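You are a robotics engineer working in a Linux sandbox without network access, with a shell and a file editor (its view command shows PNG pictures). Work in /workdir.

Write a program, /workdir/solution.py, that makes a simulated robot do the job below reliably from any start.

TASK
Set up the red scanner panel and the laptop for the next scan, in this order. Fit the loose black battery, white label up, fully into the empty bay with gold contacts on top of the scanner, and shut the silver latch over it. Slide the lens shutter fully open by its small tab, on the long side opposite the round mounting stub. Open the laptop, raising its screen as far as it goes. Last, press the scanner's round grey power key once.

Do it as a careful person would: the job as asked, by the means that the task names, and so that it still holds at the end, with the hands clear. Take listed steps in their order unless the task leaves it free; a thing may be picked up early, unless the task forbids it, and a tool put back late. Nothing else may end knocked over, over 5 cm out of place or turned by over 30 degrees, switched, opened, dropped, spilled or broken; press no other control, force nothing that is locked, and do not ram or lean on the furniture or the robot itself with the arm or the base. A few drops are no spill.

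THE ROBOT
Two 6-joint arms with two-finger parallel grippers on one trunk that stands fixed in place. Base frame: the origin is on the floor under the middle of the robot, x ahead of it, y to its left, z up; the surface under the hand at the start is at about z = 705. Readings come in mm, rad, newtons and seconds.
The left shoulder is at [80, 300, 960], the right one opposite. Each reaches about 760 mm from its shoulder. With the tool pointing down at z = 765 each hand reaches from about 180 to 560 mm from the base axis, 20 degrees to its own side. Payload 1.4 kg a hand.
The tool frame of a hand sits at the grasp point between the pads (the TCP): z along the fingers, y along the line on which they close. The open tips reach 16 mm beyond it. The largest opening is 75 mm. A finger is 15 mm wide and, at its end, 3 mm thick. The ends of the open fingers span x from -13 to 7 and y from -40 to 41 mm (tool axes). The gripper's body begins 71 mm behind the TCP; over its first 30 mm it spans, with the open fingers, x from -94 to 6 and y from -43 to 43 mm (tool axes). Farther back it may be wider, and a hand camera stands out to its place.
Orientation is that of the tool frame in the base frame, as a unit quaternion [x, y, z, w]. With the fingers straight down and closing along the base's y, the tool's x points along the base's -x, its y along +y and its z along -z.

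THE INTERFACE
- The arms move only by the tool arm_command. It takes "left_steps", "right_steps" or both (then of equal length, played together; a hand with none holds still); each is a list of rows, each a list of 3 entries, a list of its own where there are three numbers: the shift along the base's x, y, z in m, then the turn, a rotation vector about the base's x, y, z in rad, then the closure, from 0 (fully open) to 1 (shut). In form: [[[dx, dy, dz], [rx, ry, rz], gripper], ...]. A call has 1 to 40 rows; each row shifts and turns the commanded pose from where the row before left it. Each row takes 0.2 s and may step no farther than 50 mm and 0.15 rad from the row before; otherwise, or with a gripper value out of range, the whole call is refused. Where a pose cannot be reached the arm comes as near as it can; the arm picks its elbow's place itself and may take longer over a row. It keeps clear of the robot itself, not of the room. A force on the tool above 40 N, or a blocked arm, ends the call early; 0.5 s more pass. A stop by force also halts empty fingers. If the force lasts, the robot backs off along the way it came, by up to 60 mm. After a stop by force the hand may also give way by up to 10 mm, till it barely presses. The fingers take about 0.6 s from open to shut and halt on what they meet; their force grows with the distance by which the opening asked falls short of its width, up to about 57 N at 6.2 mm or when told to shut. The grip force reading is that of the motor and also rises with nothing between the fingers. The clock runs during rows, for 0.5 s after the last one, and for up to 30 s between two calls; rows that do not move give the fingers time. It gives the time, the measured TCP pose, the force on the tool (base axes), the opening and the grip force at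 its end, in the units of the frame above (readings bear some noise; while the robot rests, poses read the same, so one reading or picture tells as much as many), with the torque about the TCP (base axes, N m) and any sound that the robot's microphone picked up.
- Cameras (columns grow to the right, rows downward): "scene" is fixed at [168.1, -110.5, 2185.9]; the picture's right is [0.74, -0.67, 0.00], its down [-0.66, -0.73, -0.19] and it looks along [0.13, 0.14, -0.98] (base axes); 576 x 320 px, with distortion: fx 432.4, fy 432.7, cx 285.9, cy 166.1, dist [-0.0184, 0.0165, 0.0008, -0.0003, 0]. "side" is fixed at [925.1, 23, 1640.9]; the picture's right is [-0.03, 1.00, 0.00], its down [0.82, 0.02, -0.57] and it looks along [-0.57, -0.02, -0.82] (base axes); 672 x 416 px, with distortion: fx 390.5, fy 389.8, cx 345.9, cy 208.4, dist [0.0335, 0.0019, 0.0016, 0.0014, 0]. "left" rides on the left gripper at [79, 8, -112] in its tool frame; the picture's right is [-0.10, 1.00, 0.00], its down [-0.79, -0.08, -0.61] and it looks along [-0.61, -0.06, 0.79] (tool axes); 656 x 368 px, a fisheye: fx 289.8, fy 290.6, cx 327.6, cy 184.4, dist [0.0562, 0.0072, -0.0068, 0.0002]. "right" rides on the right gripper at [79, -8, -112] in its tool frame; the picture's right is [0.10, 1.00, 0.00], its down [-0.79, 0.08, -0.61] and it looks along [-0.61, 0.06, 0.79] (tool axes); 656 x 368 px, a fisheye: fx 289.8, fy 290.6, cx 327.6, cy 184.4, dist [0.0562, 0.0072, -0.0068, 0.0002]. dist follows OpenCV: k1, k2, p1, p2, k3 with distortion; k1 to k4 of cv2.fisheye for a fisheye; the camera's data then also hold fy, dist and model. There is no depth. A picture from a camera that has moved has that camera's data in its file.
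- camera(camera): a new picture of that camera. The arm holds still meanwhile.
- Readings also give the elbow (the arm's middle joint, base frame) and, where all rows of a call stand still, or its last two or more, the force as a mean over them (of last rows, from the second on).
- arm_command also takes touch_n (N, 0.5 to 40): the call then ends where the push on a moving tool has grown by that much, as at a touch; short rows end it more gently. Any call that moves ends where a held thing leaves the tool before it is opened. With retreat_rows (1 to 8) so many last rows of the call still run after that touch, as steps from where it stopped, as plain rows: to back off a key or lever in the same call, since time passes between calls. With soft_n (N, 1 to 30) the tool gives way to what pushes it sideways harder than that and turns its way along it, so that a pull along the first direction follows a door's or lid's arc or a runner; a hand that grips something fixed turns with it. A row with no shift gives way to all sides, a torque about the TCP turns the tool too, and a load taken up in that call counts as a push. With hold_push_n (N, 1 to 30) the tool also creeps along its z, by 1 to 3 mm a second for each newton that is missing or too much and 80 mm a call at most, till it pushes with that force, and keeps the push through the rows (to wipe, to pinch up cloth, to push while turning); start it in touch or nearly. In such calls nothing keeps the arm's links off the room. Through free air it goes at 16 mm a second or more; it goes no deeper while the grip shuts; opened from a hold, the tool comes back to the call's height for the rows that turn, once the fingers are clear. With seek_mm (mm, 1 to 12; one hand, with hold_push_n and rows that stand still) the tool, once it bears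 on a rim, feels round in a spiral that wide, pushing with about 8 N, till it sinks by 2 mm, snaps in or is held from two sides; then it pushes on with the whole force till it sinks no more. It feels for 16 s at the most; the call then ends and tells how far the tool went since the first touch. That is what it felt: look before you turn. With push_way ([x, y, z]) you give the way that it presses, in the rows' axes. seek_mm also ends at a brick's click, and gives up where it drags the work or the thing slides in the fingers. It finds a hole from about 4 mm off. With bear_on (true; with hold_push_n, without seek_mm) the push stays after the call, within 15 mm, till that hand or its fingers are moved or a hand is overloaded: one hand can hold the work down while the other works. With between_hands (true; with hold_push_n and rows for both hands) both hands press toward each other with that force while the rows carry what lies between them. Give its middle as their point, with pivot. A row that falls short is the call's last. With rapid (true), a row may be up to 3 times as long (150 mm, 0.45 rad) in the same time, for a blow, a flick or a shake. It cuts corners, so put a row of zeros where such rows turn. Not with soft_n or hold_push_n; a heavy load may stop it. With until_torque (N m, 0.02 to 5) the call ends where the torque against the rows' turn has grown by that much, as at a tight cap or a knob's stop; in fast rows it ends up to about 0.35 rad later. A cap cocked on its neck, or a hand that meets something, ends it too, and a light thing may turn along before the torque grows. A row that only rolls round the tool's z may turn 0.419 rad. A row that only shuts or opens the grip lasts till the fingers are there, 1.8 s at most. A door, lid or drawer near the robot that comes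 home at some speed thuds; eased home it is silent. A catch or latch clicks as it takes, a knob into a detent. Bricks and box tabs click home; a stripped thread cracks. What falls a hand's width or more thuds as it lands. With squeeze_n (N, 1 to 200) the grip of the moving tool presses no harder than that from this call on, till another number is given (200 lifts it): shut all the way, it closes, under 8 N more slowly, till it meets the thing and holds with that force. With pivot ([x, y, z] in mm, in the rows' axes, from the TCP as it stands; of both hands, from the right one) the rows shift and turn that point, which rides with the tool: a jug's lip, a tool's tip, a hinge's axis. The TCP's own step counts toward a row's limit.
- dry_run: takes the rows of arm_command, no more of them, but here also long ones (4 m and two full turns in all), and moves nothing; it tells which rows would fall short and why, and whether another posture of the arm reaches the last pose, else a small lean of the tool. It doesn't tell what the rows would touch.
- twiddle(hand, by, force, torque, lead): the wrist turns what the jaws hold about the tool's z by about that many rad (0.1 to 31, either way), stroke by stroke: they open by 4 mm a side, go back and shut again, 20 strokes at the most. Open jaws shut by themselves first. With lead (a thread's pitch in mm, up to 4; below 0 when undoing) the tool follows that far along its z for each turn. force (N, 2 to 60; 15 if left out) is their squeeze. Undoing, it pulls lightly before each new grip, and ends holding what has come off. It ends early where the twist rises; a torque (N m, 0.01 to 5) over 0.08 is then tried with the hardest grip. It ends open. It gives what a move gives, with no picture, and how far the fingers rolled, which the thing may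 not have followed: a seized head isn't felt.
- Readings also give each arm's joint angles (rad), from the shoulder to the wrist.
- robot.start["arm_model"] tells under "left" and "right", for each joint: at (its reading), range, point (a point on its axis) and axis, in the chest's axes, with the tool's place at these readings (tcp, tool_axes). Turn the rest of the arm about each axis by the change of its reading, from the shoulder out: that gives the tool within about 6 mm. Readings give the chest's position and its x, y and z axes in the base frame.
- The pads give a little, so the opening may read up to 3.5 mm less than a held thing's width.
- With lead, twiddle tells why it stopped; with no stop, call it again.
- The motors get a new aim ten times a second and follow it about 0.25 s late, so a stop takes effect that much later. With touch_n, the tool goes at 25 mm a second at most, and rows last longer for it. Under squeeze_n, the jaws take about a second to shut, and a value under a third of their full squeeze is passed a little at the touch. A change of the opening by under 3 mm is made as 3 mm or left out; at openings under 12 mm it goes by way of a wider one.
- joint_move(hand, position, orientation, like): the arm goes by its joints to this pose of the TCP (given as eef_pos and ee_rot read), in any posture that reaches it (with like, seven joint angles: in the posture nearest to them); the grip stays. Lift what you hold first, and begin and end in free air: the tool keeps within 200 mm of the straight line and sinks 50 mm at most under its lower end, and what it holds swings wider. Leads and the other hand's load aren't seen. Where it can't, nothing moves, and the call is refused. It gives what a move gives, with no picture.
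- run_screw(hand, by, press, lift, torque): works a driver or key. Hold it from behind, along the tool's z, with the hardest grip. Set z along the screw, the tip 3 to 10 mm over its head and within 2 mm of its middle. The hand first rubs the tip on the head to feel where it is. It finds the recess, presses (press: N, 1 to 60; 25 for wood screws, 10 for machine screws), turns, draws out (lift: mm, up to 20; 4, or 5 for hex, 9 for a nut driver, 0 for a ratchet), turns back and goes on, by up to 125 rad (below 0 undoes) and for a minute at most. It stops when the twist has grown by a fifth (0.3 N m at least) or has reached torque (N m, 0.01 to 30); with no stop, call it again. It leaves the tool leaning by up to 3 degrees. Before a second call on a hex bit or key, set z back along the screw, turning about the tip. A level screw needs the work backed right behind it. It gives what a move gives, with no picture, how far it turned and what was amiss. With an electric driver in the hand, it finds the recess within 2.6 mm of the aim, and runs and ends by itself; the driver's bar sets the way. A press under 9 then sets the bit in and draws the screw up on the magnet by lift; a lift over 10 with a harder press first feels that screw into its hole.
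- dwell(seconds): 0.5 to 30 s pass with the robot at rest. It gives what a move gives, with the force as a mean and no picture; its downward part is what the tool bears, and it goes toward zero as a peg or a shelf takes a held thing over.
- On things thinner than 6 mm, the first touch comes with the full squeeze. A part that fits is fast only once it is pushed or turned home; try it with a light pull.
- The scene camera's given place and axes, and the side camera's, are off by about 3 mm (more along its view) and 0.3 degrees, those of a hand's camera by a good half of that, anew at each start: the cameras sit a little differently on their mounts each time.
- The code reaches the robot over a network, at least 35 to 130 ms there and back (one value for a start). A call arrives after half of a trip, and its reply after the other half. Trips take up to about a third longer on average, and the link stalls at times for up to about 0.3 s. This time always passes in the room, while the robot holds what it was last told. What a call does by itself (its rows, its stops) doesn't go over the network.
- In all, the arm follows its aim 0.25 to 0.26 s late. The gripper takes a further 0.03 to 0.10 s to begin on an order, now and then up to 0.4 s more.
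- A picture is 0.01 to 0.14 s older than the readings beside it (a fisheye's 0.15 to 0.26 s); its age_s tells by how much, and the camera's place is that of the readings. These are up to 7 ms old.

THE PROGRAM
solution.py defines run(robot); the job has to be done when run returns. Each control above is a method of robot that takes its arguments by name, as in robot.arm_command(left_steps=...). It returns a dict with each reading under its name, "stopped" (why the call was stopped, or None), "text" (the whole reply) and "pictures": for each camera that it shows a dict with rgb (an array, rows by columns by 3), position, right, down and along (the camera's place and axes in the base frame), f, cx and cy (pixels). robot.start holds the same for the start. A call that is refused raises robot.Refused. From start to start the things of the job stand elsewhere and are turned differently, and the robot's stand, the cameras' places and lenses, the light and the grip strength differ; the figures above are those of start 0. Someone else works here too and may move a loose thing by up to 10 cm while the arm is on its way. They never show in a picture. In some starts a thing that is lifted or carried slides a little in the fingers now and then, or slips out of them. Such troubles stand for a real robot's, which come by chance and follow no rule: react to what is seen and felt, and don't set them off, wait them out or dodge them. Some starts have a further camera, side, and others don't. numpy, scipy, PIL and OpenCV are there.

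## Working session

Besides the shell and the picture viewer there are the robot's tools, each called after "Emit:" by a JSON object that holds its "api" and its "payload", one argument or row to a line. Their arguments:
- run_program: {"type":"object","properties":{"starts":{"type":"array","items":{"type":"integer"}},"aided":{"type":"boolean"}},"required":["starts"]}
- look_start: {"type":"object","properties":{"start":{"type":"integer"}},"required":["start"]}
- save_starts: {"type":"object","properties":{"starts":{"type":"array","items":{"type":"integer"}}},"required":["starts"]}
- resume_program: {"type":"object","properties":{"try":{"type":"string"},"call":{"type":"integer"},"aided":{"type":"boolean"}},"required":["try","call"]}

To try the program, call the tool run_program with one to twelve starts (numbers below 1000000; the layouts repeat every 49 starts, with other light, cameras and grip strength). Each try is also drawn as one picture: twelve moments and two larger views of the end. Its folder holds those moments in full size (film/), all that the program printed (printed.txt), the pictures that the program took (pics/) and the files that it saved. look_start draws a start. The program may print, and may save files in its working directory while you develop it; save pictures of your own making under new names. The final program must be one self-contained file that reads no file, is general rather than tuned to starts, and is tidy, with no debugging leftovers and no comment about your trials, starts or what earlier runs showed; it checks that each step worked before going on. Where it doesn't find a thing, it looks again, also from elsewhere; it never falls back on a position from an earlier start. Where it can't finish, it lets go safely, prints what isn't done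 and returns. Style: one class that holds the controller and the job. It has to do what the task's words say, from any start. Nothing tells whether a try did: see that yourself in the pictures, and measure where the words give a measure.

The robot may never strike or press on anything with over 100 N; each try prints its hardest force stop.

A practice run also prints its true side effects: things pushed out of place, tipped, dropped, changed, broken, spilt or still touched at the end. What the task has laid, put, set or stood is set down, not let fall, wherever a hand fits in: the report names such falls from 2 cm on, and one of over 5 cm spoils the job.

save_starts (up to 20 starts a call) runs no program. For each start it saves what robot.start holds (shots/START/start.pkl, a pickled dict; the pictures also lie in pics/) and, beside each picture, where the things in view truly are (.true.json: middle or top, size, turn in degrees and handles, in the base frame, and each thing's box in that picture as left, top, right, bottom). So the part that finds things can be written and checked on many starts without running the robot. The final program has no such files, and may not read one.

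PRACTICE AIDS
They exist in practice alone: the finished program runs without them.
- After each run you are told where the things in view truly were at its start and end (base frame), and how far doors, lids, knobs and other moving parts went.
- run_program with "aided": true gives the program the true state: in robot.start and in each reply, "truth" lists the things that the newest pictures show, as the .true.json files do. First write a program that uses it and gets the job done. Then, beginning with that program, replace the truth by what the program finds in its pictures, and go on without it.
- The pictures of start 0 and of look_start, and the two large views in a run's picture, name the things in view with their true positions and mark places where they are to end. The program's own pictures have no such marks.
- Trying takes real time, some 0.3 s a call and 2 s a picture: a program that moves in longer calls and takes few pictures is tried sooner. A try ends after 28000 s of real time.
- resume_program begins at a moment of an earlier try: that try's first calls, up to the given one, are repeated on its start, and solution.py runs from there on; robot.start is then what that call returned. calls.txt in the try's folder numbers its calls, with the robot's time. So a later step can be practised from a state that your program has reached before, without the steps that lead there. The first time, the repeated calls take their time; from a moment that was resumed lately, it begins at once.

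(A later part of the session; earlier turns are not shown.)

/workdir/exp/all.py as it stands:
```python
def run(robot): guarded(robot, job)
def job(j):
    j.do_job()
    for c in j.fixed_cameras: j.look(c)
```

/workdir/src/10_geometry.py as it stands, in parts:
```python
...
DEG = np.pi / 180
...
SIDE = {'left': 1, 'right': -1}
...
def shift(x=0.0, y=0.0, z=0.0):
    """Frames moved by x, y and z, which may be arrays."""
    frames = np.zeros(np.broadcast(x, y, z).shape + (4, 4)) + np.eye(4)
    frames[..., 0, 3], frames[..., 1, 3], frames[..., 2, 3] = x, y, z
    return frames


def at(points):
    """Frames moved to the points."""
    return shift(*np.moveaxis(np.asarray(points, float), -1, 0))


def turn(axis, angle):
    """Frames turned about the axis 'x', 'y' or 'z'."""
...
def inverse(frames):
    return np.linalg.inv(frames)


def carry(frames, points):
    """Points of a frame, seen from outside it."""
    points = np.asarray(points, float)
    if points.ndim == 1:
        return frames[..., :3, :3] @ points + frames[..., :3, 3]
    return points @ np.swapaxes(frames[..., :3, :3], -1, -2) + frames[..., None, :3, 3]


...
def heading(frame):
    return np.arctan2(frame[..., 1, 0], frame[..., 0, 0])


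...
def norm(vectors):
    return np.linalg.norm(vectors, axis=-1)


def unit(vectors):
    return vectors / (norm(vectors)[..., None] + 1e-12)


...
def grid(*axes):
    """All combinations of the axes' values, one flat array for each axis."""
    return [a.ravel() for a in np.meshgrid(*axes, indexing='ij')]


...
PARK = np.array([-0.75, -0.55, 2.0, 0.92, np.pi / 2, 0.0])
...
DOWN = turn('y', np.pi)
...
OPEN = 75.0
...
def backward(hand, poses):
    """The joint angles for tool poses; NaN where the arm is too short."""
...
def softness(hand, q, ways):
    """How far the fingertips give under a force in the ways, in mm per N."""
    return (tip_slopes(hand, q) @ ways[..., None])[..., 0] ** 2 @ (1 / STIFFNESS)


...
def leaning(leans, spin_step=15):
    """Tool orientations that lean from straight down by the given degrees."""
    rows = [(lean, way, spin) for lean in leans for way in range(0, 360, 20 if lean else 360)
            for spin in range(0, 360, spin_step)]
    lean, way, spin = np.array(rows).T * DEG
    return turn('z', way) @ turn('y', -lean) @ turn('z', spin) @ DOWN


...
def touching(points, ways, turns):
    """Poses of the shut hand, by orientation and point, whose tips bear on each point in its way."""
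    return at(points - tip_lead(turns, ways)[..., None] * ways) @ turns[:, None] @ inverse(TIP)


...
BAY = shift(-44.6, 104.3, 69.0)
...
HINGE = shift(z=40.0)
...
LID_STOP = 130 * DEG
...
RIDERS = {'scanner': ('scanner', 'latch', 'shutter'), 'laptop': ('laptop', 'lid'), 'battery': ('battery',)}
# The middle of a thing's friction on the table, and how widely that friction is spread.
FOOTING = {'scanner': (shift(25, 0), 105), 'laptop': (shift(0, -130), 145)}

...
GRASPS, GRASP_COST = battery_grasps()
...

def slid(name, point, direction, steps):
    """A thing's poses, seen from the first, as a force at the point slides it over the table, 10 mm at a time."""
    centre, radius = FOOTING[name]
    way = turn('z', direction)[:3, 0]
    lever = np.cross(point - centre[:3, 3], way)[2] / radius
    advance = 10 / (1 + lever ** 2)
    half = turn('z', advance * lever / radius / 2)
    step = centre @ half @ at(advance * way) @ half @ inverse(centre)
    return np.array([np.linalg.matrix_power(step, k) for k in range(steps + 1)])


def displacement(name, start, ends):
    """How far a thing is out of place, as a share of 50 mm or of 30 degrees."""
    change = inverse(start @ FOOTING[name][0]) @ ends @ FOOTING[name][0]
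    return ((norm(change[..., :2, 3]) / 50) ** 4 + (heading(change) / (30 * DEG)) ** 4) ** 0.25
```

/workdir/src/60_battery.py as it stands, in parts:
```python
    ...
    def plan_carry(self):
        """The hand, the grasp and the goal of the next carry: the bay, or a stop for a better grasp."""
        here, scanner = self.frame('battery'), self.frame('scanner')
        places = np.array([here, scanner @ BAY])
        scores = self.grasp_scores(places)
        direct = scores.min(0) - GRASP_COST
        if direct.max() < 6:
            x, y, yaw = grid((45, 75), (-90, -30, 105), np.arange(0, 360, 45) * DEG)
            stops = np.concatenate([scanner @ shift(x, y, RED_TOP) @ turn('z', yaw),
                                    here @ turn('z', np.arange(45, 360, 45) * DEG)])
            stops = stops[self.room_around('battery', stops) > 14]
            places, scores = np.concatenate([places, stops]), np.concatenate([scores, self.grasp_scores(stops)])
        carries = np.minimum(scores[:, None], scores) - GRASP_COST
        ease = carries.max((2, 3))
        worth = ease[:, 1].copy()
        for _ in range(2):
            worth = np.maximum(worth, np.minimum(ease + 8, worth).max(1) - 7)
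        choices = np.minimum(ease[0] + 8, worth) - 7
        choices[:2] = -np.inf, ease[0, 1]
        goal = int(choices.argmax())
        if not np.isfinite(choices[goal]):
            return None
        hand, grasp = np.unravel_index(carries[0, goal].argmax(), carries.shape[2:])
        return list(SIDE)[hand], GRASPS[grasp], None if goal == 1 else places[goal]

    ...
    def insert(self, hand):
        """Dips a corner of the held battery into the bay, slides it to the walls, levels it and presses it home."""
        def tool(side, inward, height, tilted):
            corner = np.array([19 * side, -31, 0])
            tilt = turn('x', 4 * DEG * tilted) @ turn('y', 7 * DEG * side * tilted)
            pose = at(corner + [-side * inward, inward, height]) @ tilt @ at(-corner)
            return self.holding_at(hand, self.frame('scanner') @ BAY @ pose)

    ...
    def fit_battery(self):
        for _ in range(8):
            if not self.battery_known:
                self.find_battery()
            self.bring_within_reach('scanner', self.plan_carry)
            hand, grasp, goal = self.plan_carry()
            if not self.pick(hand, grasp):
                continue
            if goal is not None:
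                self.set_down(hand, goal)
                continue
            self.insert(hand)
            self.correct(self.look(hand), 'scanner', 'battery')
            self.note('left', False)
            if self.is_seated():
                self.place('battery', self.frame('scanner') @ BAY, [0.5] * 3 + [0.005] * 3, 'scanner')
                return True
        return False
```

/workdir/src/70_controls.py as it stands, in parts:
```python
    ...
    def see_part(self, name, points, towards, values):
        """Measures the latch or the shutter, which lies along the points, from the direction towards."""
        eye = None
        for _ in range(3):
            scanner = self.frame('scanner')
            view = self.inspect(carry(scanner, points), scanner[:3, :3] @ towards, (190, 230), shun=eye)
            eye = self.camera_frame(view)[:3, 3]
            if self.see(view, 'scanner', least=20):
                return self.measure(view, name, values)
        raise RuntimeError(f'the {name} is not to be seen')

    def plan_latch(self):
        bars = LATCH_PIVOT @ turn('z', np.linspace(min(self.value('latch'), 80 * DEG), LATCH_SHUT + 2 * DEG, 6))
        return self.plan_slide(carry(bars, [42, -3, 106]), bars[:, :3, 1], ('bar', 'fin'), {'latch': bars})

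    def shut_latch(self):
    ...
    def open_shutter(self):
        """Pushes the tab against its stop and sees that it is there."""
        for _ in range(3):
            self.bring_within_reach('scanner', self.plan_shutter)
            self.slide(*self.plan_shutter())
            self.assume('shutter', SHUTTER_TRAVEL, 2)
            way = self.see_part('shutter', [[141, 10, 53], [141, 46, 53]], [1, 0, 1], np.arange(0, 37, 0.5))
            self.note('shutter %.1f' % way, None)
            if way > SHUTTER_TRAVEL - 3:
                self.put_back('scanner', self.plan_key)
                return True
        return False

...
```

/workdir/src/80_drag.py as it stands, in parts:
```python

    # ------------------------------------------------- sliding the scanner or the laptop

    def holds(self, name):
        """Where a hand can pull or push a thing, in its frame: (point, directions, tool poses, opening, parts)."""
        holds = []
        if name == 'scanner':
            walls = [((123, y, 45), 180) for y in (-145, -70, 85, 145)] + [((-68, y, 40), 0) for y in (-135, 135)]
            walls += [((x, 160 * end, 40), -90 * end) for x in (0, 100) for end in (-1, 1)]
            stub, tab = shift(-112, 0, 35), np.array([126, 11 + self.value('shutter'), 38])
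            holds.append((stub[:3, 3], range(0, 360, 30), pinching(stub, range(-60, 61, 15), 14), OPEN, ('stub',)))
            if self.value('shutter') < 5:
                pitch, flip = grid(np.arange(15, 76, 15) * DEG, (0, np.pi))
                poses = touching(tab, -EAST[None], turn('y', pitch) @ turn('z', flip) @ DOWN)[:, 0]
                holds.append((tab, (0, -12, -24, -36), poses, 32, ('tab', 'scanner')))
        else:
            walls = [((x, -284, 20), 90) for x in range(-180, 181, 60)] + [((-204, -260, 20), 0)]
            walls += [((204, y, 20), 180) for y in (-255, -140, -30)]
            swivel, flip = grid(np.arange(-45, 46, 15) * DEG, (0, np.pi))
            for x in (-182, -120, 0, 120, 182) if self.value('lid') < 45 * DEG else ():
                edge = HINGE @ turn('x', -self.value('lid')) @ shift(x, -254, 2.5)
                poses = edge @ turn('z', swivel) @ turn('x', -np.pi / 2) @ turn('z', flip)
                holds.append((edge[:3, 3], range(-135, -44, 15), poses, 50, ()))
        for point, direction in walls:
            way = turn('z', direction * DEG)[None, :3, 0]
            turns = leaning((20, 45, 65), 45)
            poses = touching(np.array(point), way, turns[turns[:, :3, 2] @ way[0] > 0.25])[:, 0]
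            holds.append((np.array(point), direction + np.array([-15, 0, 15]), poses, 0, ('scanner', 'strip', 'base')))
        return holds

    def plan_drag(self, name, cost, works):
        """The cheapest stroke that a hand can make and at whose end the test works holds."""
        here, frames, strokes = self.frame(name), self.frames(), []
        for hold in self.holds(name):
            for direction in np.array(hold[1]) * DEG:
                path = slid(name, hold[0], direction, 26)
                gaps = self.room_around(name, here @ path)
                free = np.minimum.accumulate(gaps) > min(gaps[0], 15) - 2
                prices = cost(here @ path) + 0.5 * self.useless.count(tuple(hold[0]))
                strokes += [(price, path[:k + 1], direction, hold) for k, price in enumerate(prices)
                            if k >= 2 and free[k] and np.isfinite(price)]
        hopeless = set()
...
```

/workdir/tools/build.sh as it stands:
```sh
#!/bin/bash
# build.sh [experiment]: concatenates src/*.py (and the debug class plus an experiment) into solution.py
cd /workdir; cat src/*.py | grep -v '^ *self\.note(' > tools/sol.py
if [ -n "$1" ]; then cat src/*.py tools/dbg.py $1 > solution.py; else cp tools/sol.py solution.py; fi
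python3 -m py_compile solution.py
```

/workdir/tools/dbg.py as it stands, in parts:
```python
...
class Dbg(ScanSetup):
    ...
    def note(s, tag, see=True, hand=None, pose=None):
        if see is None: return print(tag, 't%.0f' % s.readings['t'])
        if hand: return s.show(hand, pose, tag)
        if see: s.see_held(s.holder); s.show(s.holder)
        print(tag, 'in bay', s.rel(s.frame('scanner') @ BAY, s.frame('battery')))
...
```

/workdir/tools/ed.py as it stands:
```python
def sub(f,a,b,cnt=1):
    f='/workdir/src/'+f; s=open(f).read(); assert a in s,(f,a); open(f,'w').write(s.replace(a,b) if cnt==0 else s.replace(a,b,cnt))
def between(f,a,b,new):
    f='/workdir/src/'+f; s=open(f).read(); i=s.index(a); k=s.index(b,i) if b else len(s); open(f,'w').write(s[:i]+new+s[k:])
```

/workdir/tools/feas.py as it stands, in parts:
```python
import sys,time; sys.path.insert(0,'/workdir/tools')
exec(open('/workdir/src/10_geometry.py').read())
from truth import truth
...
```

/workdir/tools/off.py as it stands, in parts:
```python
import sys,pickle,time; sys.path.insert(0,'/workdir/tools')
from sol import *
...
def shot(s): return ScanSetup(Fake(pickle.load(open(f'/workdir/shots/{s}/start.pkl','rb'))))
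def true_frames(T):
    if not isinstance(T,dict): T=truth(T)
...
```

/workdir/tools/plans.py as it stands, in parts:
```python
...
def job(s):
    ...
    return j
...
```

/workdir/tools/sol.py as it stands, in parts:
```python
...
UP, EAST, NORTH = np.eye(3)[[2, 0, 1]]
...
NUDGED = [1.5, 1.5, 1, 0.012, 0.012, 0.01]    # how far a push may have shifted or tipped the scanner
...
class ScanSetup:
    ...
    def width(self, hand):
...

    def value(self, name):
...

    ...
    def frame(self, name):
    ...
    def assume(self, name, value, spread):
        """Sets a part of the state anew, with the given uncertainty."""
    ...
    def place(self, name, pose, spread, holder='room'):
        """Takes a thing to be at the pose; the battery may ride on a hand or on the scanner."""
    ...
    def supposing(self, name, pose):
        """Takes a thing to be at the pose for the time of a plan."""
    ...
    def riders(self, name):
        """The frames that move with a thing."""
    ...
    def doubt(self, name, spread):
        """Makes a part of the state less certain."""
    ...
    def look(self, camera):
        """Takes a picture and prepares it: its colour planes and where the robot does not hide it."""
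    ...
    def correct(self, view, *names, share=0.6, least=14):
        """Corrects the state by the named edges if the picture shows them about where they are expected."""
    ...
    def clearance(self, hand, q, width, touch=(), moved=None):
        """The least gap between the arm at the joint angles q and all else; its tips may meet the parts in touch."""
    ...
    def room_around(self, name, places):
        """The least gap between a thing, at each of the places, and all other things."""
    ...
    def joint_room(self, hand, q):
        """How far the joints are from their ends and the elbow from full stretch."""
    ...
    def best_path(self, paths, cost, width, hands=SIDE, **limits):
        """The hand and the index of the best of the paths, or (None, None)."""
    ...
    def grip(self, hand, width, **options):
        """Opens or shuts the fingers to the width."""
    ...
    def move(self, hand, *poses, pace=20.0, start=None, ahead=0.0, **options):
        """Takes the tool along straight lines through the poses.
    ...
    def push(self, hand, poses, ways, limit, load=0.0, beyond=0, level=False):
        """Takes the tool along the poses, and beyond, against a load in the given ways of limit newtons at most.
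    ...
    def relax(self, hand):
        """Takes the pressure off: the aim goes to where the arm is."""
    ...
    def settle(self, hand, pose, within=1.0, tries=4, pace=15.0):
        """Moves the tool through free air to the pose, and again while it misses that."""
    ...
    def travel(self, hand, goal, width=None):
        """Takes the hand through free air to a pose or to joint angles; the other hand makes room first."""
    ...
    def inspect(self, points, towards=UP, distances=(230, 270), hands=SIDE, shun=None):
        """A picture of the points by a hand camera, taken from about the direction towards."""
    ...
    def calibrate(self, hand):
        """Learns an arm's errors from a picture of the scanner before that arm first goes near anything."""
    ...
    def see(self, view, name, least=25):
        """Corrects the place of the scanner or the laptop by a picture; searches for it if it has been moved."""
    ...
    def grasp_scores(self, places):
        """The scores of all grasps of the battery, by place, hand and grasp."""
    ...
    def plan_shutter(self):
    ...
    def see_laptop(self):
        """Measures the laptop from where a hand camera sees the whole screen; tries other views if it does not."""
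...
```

```bash
cd /workdir; cat > /tmp/f.py <<'E'
from plans import *
def bay_ok(j):
    s=j.grasp_scores(np.array([j.frame('scanner')@BAY]))[0]-GRASP_COST
    return s.max()
for s in map(int,sys.argv[1:]):
    j=job(s); H=j.frame('scanner'); C=FOOTING['scanner'][0]
    print('layout',s)
    for dy in (0,40):
      for yaw in (-40,-25,-12,0,15,30):
        o=''
        for dx in (40,0,-20,-40,-60,-80,-100,-130,-160):
            P=shift(dx,dy)@H@C@turn('z',yaw*DEG)@inverse(C)
            with j.supposing('scanner',P):
                if s==27:
                    r=j.plan_shutter(); o+=' %4s'%(r[0][0] if r else '-')
                else:
                    b=bay_ok(j); o+=' %4s'%('%.0f'%b if np.isfinite(b) else '-')
        print('dy',dy,'yaw %3d'%yaw,o)
E
cd tools; (python3 - 18 34 27 < /tmp/f.py > /tmp/p0 &  python3 - 47 29 17 < /tmp/f.py > /tmp/p1; wait); cat /tmp/p0 /tmp/p1
```

```text
layout 18
dy 0 yaw -40     -    -    -    -  -17    6   10   11   12
dy 0 yaw -25     -    -    -    -    -    -    -    -    9
dy 0 yaw -12     -    -    -    -    -    -    -    -    -
dy 0 yaw   0     -    -    -    -    -    -    -    -    -
dy 0 yaw  15     -    -    -    -    -    -    -    -    -
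dy 0 yaw  30     -    -    -    -    -    -    -    -   -6
dy 40 yaw -40     -    -    -    -  -11    7    8   10   12
dy 40 yaw -25     -    -    -    -    -    -    -    -   11
dy 40 yaw -12     -    -    -    -    -    -    -    -    -
dy 40 yaw   0     -    -    -    -    -    -    -    -    -
dy 40 yaw  15     -    -    -    -    -    -    -    -    -
dy 40 yaw  30     -    -    -    -    -    -    -    -    -
layout 34
dy 0 yaw -40     -    -    -    -    -    -    7   14   14
dy 0 yaw -25     -    -    -    -    -    -  -12   11   13
dy 0 yaw -12     -    -    -    -    -  -12   -2    8   12
dy 0 yaw   0     -    -    -    -  -15   -5    0    7   10
dy 0 yaw  15     -    -    -  -10   -5    0    2    7   10
dy 0 yaw  30     -    -   -9   -5   -2    0    5    7   10
dy 40 yaw -40     -    -    -    -    -    -    8   14   14
dy 40 yaw -25     -    -    -    -    -    -    -    8   13
dy 40 yaw -12     -    -    -    -    -    -    -    4   12
dy 40 yaw   0     -    -    -    -    -    -   -5    4   10
dy 40 yaw  15     -    -    -    -  -12   -5    0    6   10
dy 40 yaw  30     -    -    -   -9   -5   -2    0    7    9
layout 27
dy 0 yaw -40     -    -    -    -    -    -    -    r    r
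dy 0 yaw -25     -    -    -    -    -    -    -    -    -
dy 0 yaw -12     -    -    -    -    -    -    -    -    -
dy 0 yaw   0     -    -    -    -    -    -    -    -    -
dy 0 yaw  15     -    -    -    -    -    -    -    -    -
dy 0 yaw  30     -    -    -    -    -    -    -    l    l
dy 40 yaw -40     -    -    -    -    -    -    -    r    r
dy 40 yaw -25     -    -    -    -    -    -    -    -    -
dy 40 yaw -12     -    -    -    -    -    -    -    -    -
dy 40 yaw   0     -    -    -    -    -    -    -    -    -
dy 40 yaw  15     -    -    -    -    -    -    -    -    -
dy 40 yaw  30     -    -    -    -    -    -    -    l    l
layout 47
dy 0 yaw -40     -  -11   -5    0    3    7   10   12   12
dy 0 yaw -25     -    -    -    -  -17    2    8    9   10
dy 0 yaw -12     -    -    -    -    -    -    -    -   11
dy 0 yaw   0     -    -    -    -    -    -    -    -    -
dy 0 yaw  15     -    -    -    -    -    -    -    -    -
dy 0 yaw  30     -    -    -    -    -    -    -    -    -
dy 40 yaw -40   -23   -8   -5    0    4    7   10   11   12
dy 40 yaw -25     -    -    -    -  -11    5    6    7   10
dy 40 yaw -12     -    -    -    -    -    -    -  -14   13
dy 40 yaw   0     -    -    -    -    -    -    -    -    -
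dy 40 yaw  15     -    -    -    -    -    -    -    -    -
dy 40 yaw  30     -    -    -    -    -    -    -    -    -
layout 29
dy 0 yaw -40     0    7    8   10   10   12   12   13   13
dy 0 yaw -25   -11   -2    0    7    8   10   12   12   13
dy 0 yaw -12     -    -  -11    5    6    7    9   11   12
dy 0 yaw   0     -    -    -    -    -    -    9   13   13
dy 0 yaw  15     -    -    -    -    -    -    -    -    -
dy 0 yaw  30     -    -    -    -    -    -    -    -    -
dy 40 yaw -40     0    7    7   10   10   12   12   13   13
dy 40 yaw -25   -11   -2    0    7    7   10   11   12   13
dy 40 yaw -12     -  -18  -11   -5    0    7    8   11   12
dy 40 yaw   0     -    -    -    -    -  -11   10   11   11
dy 40 yaw  15     -    -    -    -    -    -    -    -    6
dy 40 yaw  30     -    -    -    -    -    -    -    -    -
layout 17
dy 0 yaw -40     7   10   12   12   13   13   13   13   13
dy 0 yaw -25     4    7   10   10   12   12   13   13   13
dy 0 yaw -12     -  -18   11   13   13   13   13   13   13
dy 0 yaw   0     -    -    -    -    -   10   14   14   14
dy 0 yaw  15     -    -    -    -    -    -    -   11   14
dy 0 yaw  30     -    -    -    -    -    -  -15    8   13
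dy 40 yaw -40     7   10   12   12   12   13   13   13   13
dy 40 yaw -25    -5    7   10   10   12   12   13   13   13
dy 40 yaw -12     -  -11   10   11   11   11   12   13   13
dy 40 yaw   0     -    -    -    -  -19   11   14   14   14
dy 40 yaw  15     -    -    -    -    -    -    -   10   14
dy 40 yaw  30     -    -    -    -    -    -    -   -7   11
```

```bash
cd /workdir; cat > /tmp/f.py <<'E'
from plans import *
def fam(point,way,turns): return touching(np.array(point,float),np.array([way],float),turns)[:,0]
for s in map(int,sys.argv[1:]):
    j=job(s); H=j.frame('scanner'); print('layout',s)
    if s==27: j.place('battery',H@BAY,[1]*6,'scanner'); j.assume('latch',np.pi/2,.1)
    p,f=grid(np.arange(15,86,5)*DEG,(0,np.pi))
    F={'tab h':(fam([126,11,42],[-1,0,0],turn('y',p)@turn('z',f)@DOWN),32,('tab','scanner'),0,np.c_[p,f])}
    sw,p,f=grid(np.arange(-60,61,15)*DEG,np.arange(60,91,5)*DEG,(np.pi/2,-np.pi/2))
    F['tab v']=(fam([126,11,37],[-1,0,0],turn('z',sw)@turn('y',p)@turn('z',f)@DOWN),44,('tab','scanner'),0,np.c_[sw,p,f])
    p,f=grid(np.arange(15,86,5)*DEG,(0,np.pi))
    for z in (30,38):
      F['stub h%d'%z]=(shift(-105,0,z)@turn('y',-p)@turn('z',f)@DOWN,75,('stub',),180,np.c_[p,f])
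    ro,p,f=grid(np.arange(-60,61,15)*DEG,np.arange(30,86,10)*DEG,(0,np.pi))
    F['stub roll']=(shift(-105,0,35)@turn('x',ro)@turn('y',-p)@turn('z',f)@DOWN,75,('stub',),180,np.c_[ro,p,f])
    for n,(poses,w,touch,d,par) in F.items():
        way=H[:3,:3]@turn('z',d*DEG)[:3,0]
        for h in SIDE:
            q=backward(h,H@poses); room=j.joint_room(h,q); ok=room>0.05
            if not ok.any(): continue
            gap=np.full(len(q),-99.); gap[ok]=j.clearance(h,q[ok],w,touch,{})
            so=np.full(len(q),99.); so[ok]=softness(h,q[ok],np.tile(way,(ok.sum(),1)))
            good=np.flatnonzero(gap>1); 
            print('  ',n,h,'reach',ok.sum(),'clear',len(good),[(np.round(par[i]/DEG).astype(int).tolist(),round(so[i],1),round(gap[i])) for i in good[np.argsort(so[good])][:3]])
E
cd tools; python3 - 18 34 27 47 29 17 < /tmp/f.py | sed 's/np.float64//g'
```

```text
layout 18
   tab h right reach 14 clear 6 [([60, 180], (5.1), 9), ([55, 180], (5.8), 9), ([50, 180], (6.4), 6)]
   tab v left reach 33 clear 4 [([-45, 65, 90], (6.5), 6), ([-30, 75, -90], (7.1), 2), ([-30, 70, -90], (7.3), 3)]
   tab v right reach 80 clear 29 [([-15, 75, 90], (2.3), 6), ([0, 75, 90], (2.3), 10), ([15, 80, 90], (2.4), 4)]
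layout 34
   tab h right reach 14 clear 6 [([60, 180], (3.9), 9), ([55, 180], (4.4), 9), ([50, 180], (5.0), 6)]
   tab v left reach 10 clear 0 []
   tab v right reach 40 clear 26 [([0, 80, 90], (1.7), 4), ([30, 80, 90], (1.7), 4), ([0, 75, 90], (1.8), 10)]
layout 27
   stub h30 right reach 13 clear 7 [([55, 0], (6.0), 1), ([50, 0], (6.7), 8), ([45, 0], (7.3), 8)]
   stub h38 right reach 13 clear 7 [([55, 0], (6.0), 8), ([50, 0], (6.6), 8), ([45, 0], (7.2), 8)]
   stub roll left reach 25 clear 0 []
   stub roll right reach 45 clear 8 [([-15, 50, 0], (6.3), 2), ([15, 50, 0], (6.4), 2), ([0, 50, 0], (6.6), 8)]
layout 47
   tab h left reach 3 clear 0 []
   tab h right reach 14 clear 4 [([50, 180], (6.1), 6), ([45, 180], (6.7), 4), ([40, 180], (7.2), 2)]
   tab v left reach 56 clear 15 [([-15, 70, 90], (3.5), 1), ([0, 75, -90], (3.8), 2), ([0, 70, -90], (4.1), 10)]
   tab v right reach 79 clear 31 [([0, 75, -90], (2.2), 2), ([-15, 75, -90], (2.5), 10), ([0, 70, -90], (2.6), 10)]
layout 29
   tab h left reach 9 clear 4 [([60, 180], (4.5), 4), ([55, 180], (5.0), 9), ([50, 180], (5.5), 6)]
   tab h right reach 15 clear 6 [([60, 180], (4.3), 4), ([55, 180], (4.8), 9), ([50, 180], (5.4), 6)]
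   tab v left reach 82 clear 23 [([0, 80, -90], (2.4), 3), ([15, 65, 90], (2.7), 5), ([0, 75, -90], (2.7), 4)]
   tab v right reach 65 clear 21 [([0, 80, -90], (2.0), 3), ([-30, 80, -90], (2.1), 4), ([-30, 75, -90], (2.1), 5)]
layout 17
   tab h left reach 11 clear 4 [([50, 180], (5.5), 6), ([45, 180], (6.0), 4), ([40, 180], (6.4), 2)]
   tab h right reach 13 clear 4 [([50, 180], (5.8), 6), ([45, 180], (6.4), 4), ([40, 180], (7.0), 2)]
   tab v left reach 64 clear 15 [([0, 65, 90], (3.0), 7), ([-15, 65, 90], (3.2), 1), ([0, 60, 90], (3.3), 7)]
   tab v right reach 44 clear 18 [([-15, 80, -90], (2.0), 4), ([-15, 75, -90], (2.1), 5), ([-30, 75, -90], (2.1), 5)]
```

```bash
cd /workdir; python3 - <<'E'
import sys; sys.path.insert(0,'/workdir/tools')
from ed import sub, between
sub('10_geometry.py','''# The middle of a thing's friction on the table, and how widely that friction is spread.
FOOTING = {'scanner': (shift(25, 0), 105), 'laptop': (shift(0, -130), 145)}''','''# The middle of a thing's friction on the table, how widely that friction is spread, and its force.
FOOTING = {'scanner': (shift(25, 0), 105, 15), 'laptop': (shift(0, -130), 145, 21)}''')
between('10_geometry.py','def slid(','def displacement','''def slid(name, point, direction, steps):
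    """A thing's poses, seen from the first, as the point is slid 10 mm at a time, and the force that this takes."""
    centre, radius, friction = FOOTING[name]
    way = turn('z', direction)[:3, 0]
    lever = np.cross(point - centre[:3, 3], way)[2] / radius
    advance = 10 / (1 + lever ** 2)
    half = turn('z', advance * lever / radius / 2)
    step = centre @ half @ at(advance * way) @ half @ inverse(centre)
    return np.array([np.linalg.matrix_power(step, k) for k in range(steps + 1)]), friction / np.hypot(1, lever)


def overhang(start, ends):
    """How much farther out to the side the scanner comes, where the table may end."""
    corners = np.column_stack(grid((-68, 123), (-160, 160), [0]))
    return np.maximum(np.abs(carry(ends, corners)[..., 1]).max(-1) - np.abs(carry(start, corners)[:, 1]).max(), 0)


''')
open('/workdir/src/80_drag.py','w').write('''
    # ------------------------------------------------- sliding the scanner or the laptop

    def holds(self, name):
        """Where a hand can pull or push a thing, in its frame: (point, directions, tool poses, opening, parts)."""
        holds = []
        if name == 'scanner':
            walls = [((123, y, 45), 180) for y in (-145, -70, 85, 145)] + [((-68, y, 40), 0) for y in (-135, -65, 65, 135)]
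            walls += [((x, 160 * end, 40), -90 * end) for x in (0, 100) for end in (-1, 1)]
            pitch, flip = grid(np.arange(20, 61, 10) * DEG, (0, np.pi))
            turns = turn('y', pitch) @ turn('z', flip) @ DOWN
            stub, tab = np.array([-105, 0, 36]), np.array([126, 11 + self.value('shutter'), 40])
            holds.append((stub, range(132, 229, 12), at(stub) @ turn('z', np.pi) @ turns, OPEN, ('stub',)))
            if self.value('shutter') < 5:
                holds.append((tab, range(-60, 1, 12), touching(tab, -EAST[None], turns)[:, 0], 32, ('tab', 'scanner')))
        else:
            walls = [((x, -284, 20), 90) for x in range(-180, 181, 60)] + [((-204, -260, 20), 0)]
            walls += [((204, y, 20), 180) for y in (-255, -140, -30)]
            swivel, flip = grid(np.arange(-45, 46, 15) * DEG, (0, np.pi))
            for x in (-182, -120, 0, 120, 182) if self.value('lid') < 45 * DEG else ():
                edge = HINGE @ turn('x', -self.value('lid')) @ shift(x, -254, 2.5)
                poses = edge @ turn('z', swivel) @ turn('x', -np.pi / 2) @ turn('z', flip)
                holds.append((edge[:3, 3], range(-135, -44, 15), poses, 50, ()))
        for point, direction in walls:
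            way = turn('z', direction * DEG)[None, :3, 0]
            turns = leaning((20, 45, 65), 45)
            poses = touching(np.array(point), way, turns[turns[:, :3, 2] @ way[0] > 0.25])[:, 0]
            holds.append((np.array(point), direction + np.array([-22, 0, 22]), poses, 0, ('scanner', 'strip', 'base')))
        return holds

    def strokes(self, name, worst):
        """The free strokes that leave a thing less far out of place than worst, the best first."""
        here, strokes = self.frame(name), []
        home = self.home.get(name, here)
        for hold in self.holds(name):
            for direction in np.array(hold[1]) * DEG:
                path, force = slid(name, hold[0], direction, 26)
                gaps, away = self.room_around(name, here @ path), displacement(name, home, here @ path)
                free = (np.minimum.accumulate(gaps) > min(gaps[0], 15) - 2) & (away < worst)
                prices = away + 0.5 * self.useless.count(tuple(hold[0]))
                prices += overhang(home, here @ path) / 25 * (name == 'scanner')
                strokes += [(prices[k], path[:k + 1], direction, force, hold) for k in range(3, len(path)) if free[k]]
        return [stroke[1:] for stroke in sorted(strokes, key=lambda stroke: stroke[0])]

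    def plan_drag(self, name, plans, worst=np.inf):
        """The best stroke that a hand can make, such that the plans can be made at its end and 30 mm before."""
        here, frames, hopeless, vain = self.frame(name), self.frames(), set(), []
        for path, direction, force, (point, _, poses, opening, touch) in self.strokes(name, worst):
            ends = here @ path[[-4, -1]]
            if (*point, direction) in hopeless or any(displacement(name, end, ends).min() < 0.12 for end in vain):
                continue
            way, marks = turn('z', direction)[:3, 0], path[[0, 0, 0, len(path) // 2, -1]]
            hover = poses @ shift(z=-45) if opening else at(40 * UP - 20 * way) @ poses
            paths = here @ marks @ np.stack([hover, poses if opening else at(-20 * way) @ poses] + [poses] * 3, 1)
            moved = {rider: here @ marks @ inverse(here) @ frames[rider] for rider in self.riders(name)}
            load = force * (way + 0.4 * UP * (opening > 0))
            hand, index = self.best_path(paths, 0, opening, touch=touch, moved=moved, margin=2,
                                         loads=(here @ marks)[:, :3, :3] @ load)
            if hand is None:
                hopeless.add((*point, direction))
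                continue
            for end in ends:
                with self.supposing(name, end):
                    possible = all(plan() for plan in plans)
                if not possible:
                    vain.append(end)
                    break
            else:
                return hand, point, hover[index], poses[index], opening, path, load
        return None

    def drag(self, name, hand, point, hover, pose, opening, path, load):
        """Takes hold of a thing, or sets the shut tips against it, and slides it along the path."""
        self.note('drag %s %s hold %s load %s to %s' % (name, hand, self.rel(np.eye(4), pose), np.round(load, 1), self.rel(FOOTING[name][0], path[-1] @ FOOTING[name][0])), None)
        self.calibrate(hand)
        self.travel(hand, self.frame(name) @ hover, opening)
        self.correct(self.look(hand), 'scanner' if name == 'scanner' else 'screen', share=0.8, least=30)
        here, way = self.frame(name), unit(load)
        self.home.setdefault(name, here)
        self.settle(hand, here @ hover, 3, 1)
        self.settle(hand, here @ at(-15 * way * (not opening)) @ pose, 2, 3)
        if opening:
            self.grip(hand, 0)
        if not opening or self.width(hand) > 3:
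            tools = here @ path @ (inverse(here) @ self.tool(hand) if opening else pose)
            self.push(hand, tools, (here @ path)[:, :3, :3] @ way, 30, 0.5 * norm(load), level=not opening)
            self.relax(hand)
            self.place(name, here @ path[norm((tools - self.tool(hand))[:, :3, 3]).argmin()], [12, 12, 1, 0, 0, 0.1])
        if opening:
            self.grip(hand, opening)
        back = self.tool(hand) @ inverse(pose) @ hover
        self.move(hand, back if opening else at(-20 * self.frame(name)[:3, :3] @ way) @ self.tool(hand), back)
        if name == 'scanner':
            self.doubt(name, NUDGED)
            self.see(self.inspect(carry(self.frame(name), [20, 0, 75]), distances=(255, 295)), name)
        else:
            self.doubt('lid', 4 * DEG)
            self.see_laptop()
        if displacement(name, here, self.frame(name)) < 0.15:
            self.useless.append(tuple(point))
        self.note('dragged %s; from home %s' % (self.rel(here @ FOOTING[name][0], self.frame(name) @ FOOTING[name][0]), self.rel(self.home[name] @ FOOTING[name][0], self.frame(name) @ FOOTING[name][0])), None)

    def bring_within_reach(self, name, *plans):
        """Slides a thing, as little as is needed, till all the plans can be made, or at least the last."""
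        for wanted in [plans] * 3 + [plans[-1:]] * 2:
            if all(plan() for plan in wanted):
                return
            stroke = self.plan_drag(name, wanted)
            if stroke:
                self.drag(name, *stroke)
        if not plans[-1]():
            raise RuntimeError(f'the {name} is out of reach')

    def put_back(self, name, *plans):
        """Slides a thing back toward where it stood, as far as the plans can still be made; True once it is near."""
        for _ in range(7):
            away = displacement(name, self.home[name], self.frame(name)) if name in self.home else 0
            stroke = away > 0.72 and self.plan_drag(name, plans, away - 0.12)
            if not stroke:
                break
            self.drag(name, *stroke)
        return away < 0.95
''')
sub('60_battery.py',"self.bring_within_reach('scanner', self.plan_carry)","self.bring_within_reach('scanner', self.plan_key, self.plan_carry)")
E
cat > tools/plans.py <<'E'
"""offline: which plans exist per layout, and which drags would be chosen (drags are taken to go as planned)"""
from off import *
def rel(a,b):
    D=inverse(a)@b; return np.round([*D[:2,3],heading(D)/DEG])
def job(s):
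    j=shot(s); F=true_frames(s); j.log=''
    for n in F: j.place(n,F[n],[1]*6)
    for h in SIDE: j.read[h]=PARK.copy()
    def drag(name,hand,point,hover,pose,opening,path,load):
        home=j.home.setdefault(name,j.frame(name)); C=FOOTING[name][0]
        j.place(name,j.frame(name)@path[-1],[1]*6)
        j.log+=' %s%s@%d>%s=%.1f'%(hand[0],np.round(point),round(np.arctan2(load[1],load[0])/DEG),rel(home@C,j.frame(name)@C),displacement(name,home,j.frame(name)))
    j.drag=drag
    return j
def step(j,tag,f,*a):
    t=time.time(); j.log=''
    try:
        if f(*a) is False and len(a)==1: j.log+=' STUCK'
    except RuntimeError: j.log+=' NONE'
    return ' | %s%s(%.0fs)'%(tag,j.log,time.time()-t) if j.log else ''
if __name__=='__main__':
  for s in map(int,sys.argv[1:]):
    j=job(s); o='%2d'%s; B=j.bring_within_reach
    o+=step(j,'bay',B,'scanner',j.plan_key,j.plan_carry)
    j.place('battery',j.frame('scanner')@BAY,[1]*6,'scanner')
    o+=step(j,'latch',B,'scanner',j.plan_latch); j.assume('latch',np.pi/2,0.1)
    o+=step(j,'tab',B,'scanner',j.plan_shutter); j.assume('shutter',34,0.1)
    o+=step(j,'back',j.put_back,'scanner',j.plan_key)
    o+=step(j,'lid',B,'laptop',j.lid_within_reach); j.assume('lid',LID_STOP,0.1)
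    o+=step(j,'back',j.put_back,'laptop')
    o+=step(j,'key',B,'scanner',j.plan_key)
    o+=step(j,'back',j.put_back,'scanner')
    print(o,flush=True)
E
tools/allplans 17 18 27 29 34 47 8 36 0 5 22 10
```

```text
 0 | lid l[-182 -219 169]@-75>[ 12 -29 17]=0.7(2s)
 5 | lid l[-182 -219 169]@-60>[ 10 -14 9]=0.4(1s)
 8
10 | lid l[-182 -219 169]@-75>[ 12 -29 17]=0.7(1s)
17 | bay r[100 160 40]@-68>[ 6 -31 -21]=0.8(7s) | back l[123 85 45]@158>[-12 -17 -8]=0.4(0s)
18 | bay r[100 160 40]@-68>[ -6 -76 -53]=2.0(234s) | back r[123 145 45]@158>[-37 -36 -7]=1.0 r[ 100 -160 40]@68>[-28 -10 12]=0.6(1s)
22 | lid l[-182 -219 169]@-75>[ 16 -34 21]=0.9(3s) | back l[-180 -284 20]@112>[-3 -2 -3]=0.1(0s)
27 | tab r[-105 0 36]@168>[-183 91 -29]=4.1(16s) | back r[-68 -65 40]@-22>[-59 53 39]=1.7 l[ 0 160 40]@-68>[-1 11 25]=0.8 r[-68 135 40]@0>[16 17 12]=0.5(1s)
29 | bay l[126 11 40]@-24>[ 48 -29 -15]=1.1(6s) | back l[123 85 45]@158>[ 11 -13 9]=0.4(0s)
34 | bay l[ -68 -135 40]@-22>[32 -5 28]=1.0(27s) | back r[ 123 -145 45]@158>[-10 -1 6]=0.2(1s)
36
47 | bay r[100 160 40]@-68>[ 2 -58 -40]=1.5(123s) | key NONE(23s) | back l[123 85 45]@158>[-28 -25 -13]=0.8 l[ 100 -160 40]@68>[-17 -4 3]=0.3(0s)
```

```bash
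cd /workdir; python3 - <<'E'
import sys; sys.path.insert(0,'/workdir/tools')
from ed import sub, between
sub('80_drag.py',"""        here, frames, hopeless, vain = self.frame(name), self.frames(), set(), []
""","""        here, frames, hopeless = self.frame(name), self.frames(), set()
        vain = [shift(z=0) @ here @ shift(1000)]
""")
sub('80_drag.py',"""        vain = [shift(z=0) @ here @ shift(1000)]
""","""        vain = np.empty((0, 1, 4, 4))
""")
sub('80_drag.py',"any(displacement(name, end, ends).min() < 0.12 for end in vain)","(displacement(name, vain, ends) < 0.12).any()")
sub('80_drag.py',"vain.append(end)","vain = np.vstack([vain, [[end]]])")
between('80_drag.py',"        for wanted in [plans] * 3","    def put_back",'''        for _ in range(3):
            if all(plan() for plan in plans):
                return
            stroke = self.plan_drag(name, plans)
            if stroke:
                self.drag(name, *stroke)
            elif len(plans) > 1:
                return self.bring_within_reach(name, *plans[1:])
        if not plans[-1]():
            raise RuntimeError(f'the {name} is out of reach')

''')
sub('60_battery.py',"""        direct = scores.min(0) - GRASP_COST
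        if direct.max() < 6:""","""        if not np.isfinite(scores.max((1, 2))).all():
            return None
        if (scores.min(0) - GRASP_COST).max() < 6:""")
sub('70_controls.py',"self.bring_within_reach('scanner', self.plan_shutter)","self.bring_within_reach('scanner', self.plan_key, self.plan_shutter)")
E
sed -i "s/B,'scanner',j.plan_shutter/B,'scanner',j.plan_key,j.plan_shutter/" tools/plans.py; tools/allplans 17 18 27 29 34 47
```

```text
17 | bay r[100 160 40]@-68>[ 6 -31 -21]=0.8(2s) | back l[123 85 45]@158>[-12 -17 -8]=0.4(0s)
18 | bay r[100 160 40]@-68>[ -6 -76 -53]=2.0(20s) | tab r[123 145 45]@158>[-37 -36 -7]=1.0(1s) | back r[ 100 -160 40]@68>[-28 -10 12]=0.6(0s)
27 | tab r[-105 0 36]@168>[-183 91 -29]=4.1(30s) | back r[-68 -65 40]@-22>[-59 53 39]=1.7 l[ 0 160 40]@-68>[-1 11 25]=0.8 r[-68 135 40]@0>[16 17 12]=0.5(1s)
29 | bay l[126 11 40]@-24>[ 48 -29 -15]=1.1(3s) | back l[123 85 45]@158>[ 11 -13 9]=0.4(0s)
34 | bay l[ -68 -135 40]@-22>[32 -5 28]=1.0(8s) | back r[ 123 -145 45]@158>[-10 -1 6]=0.2(0s)
47 | bay r[100 160 40]@-68>[ 2 -58 -40]=1.5(11s) | tab l[126 11 40]@0>[ 95 -147 -47]=3.5(5s) | back r[123 85 45]@158>[ 8 -85 21]=1.7(0s) | back l[ 0 -160 40]@90>[-12 -12 11]=0.4(0s)
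```

```bash
cd /workdir; tools/build.sh exp/all.py
```

```text
(no output)
```

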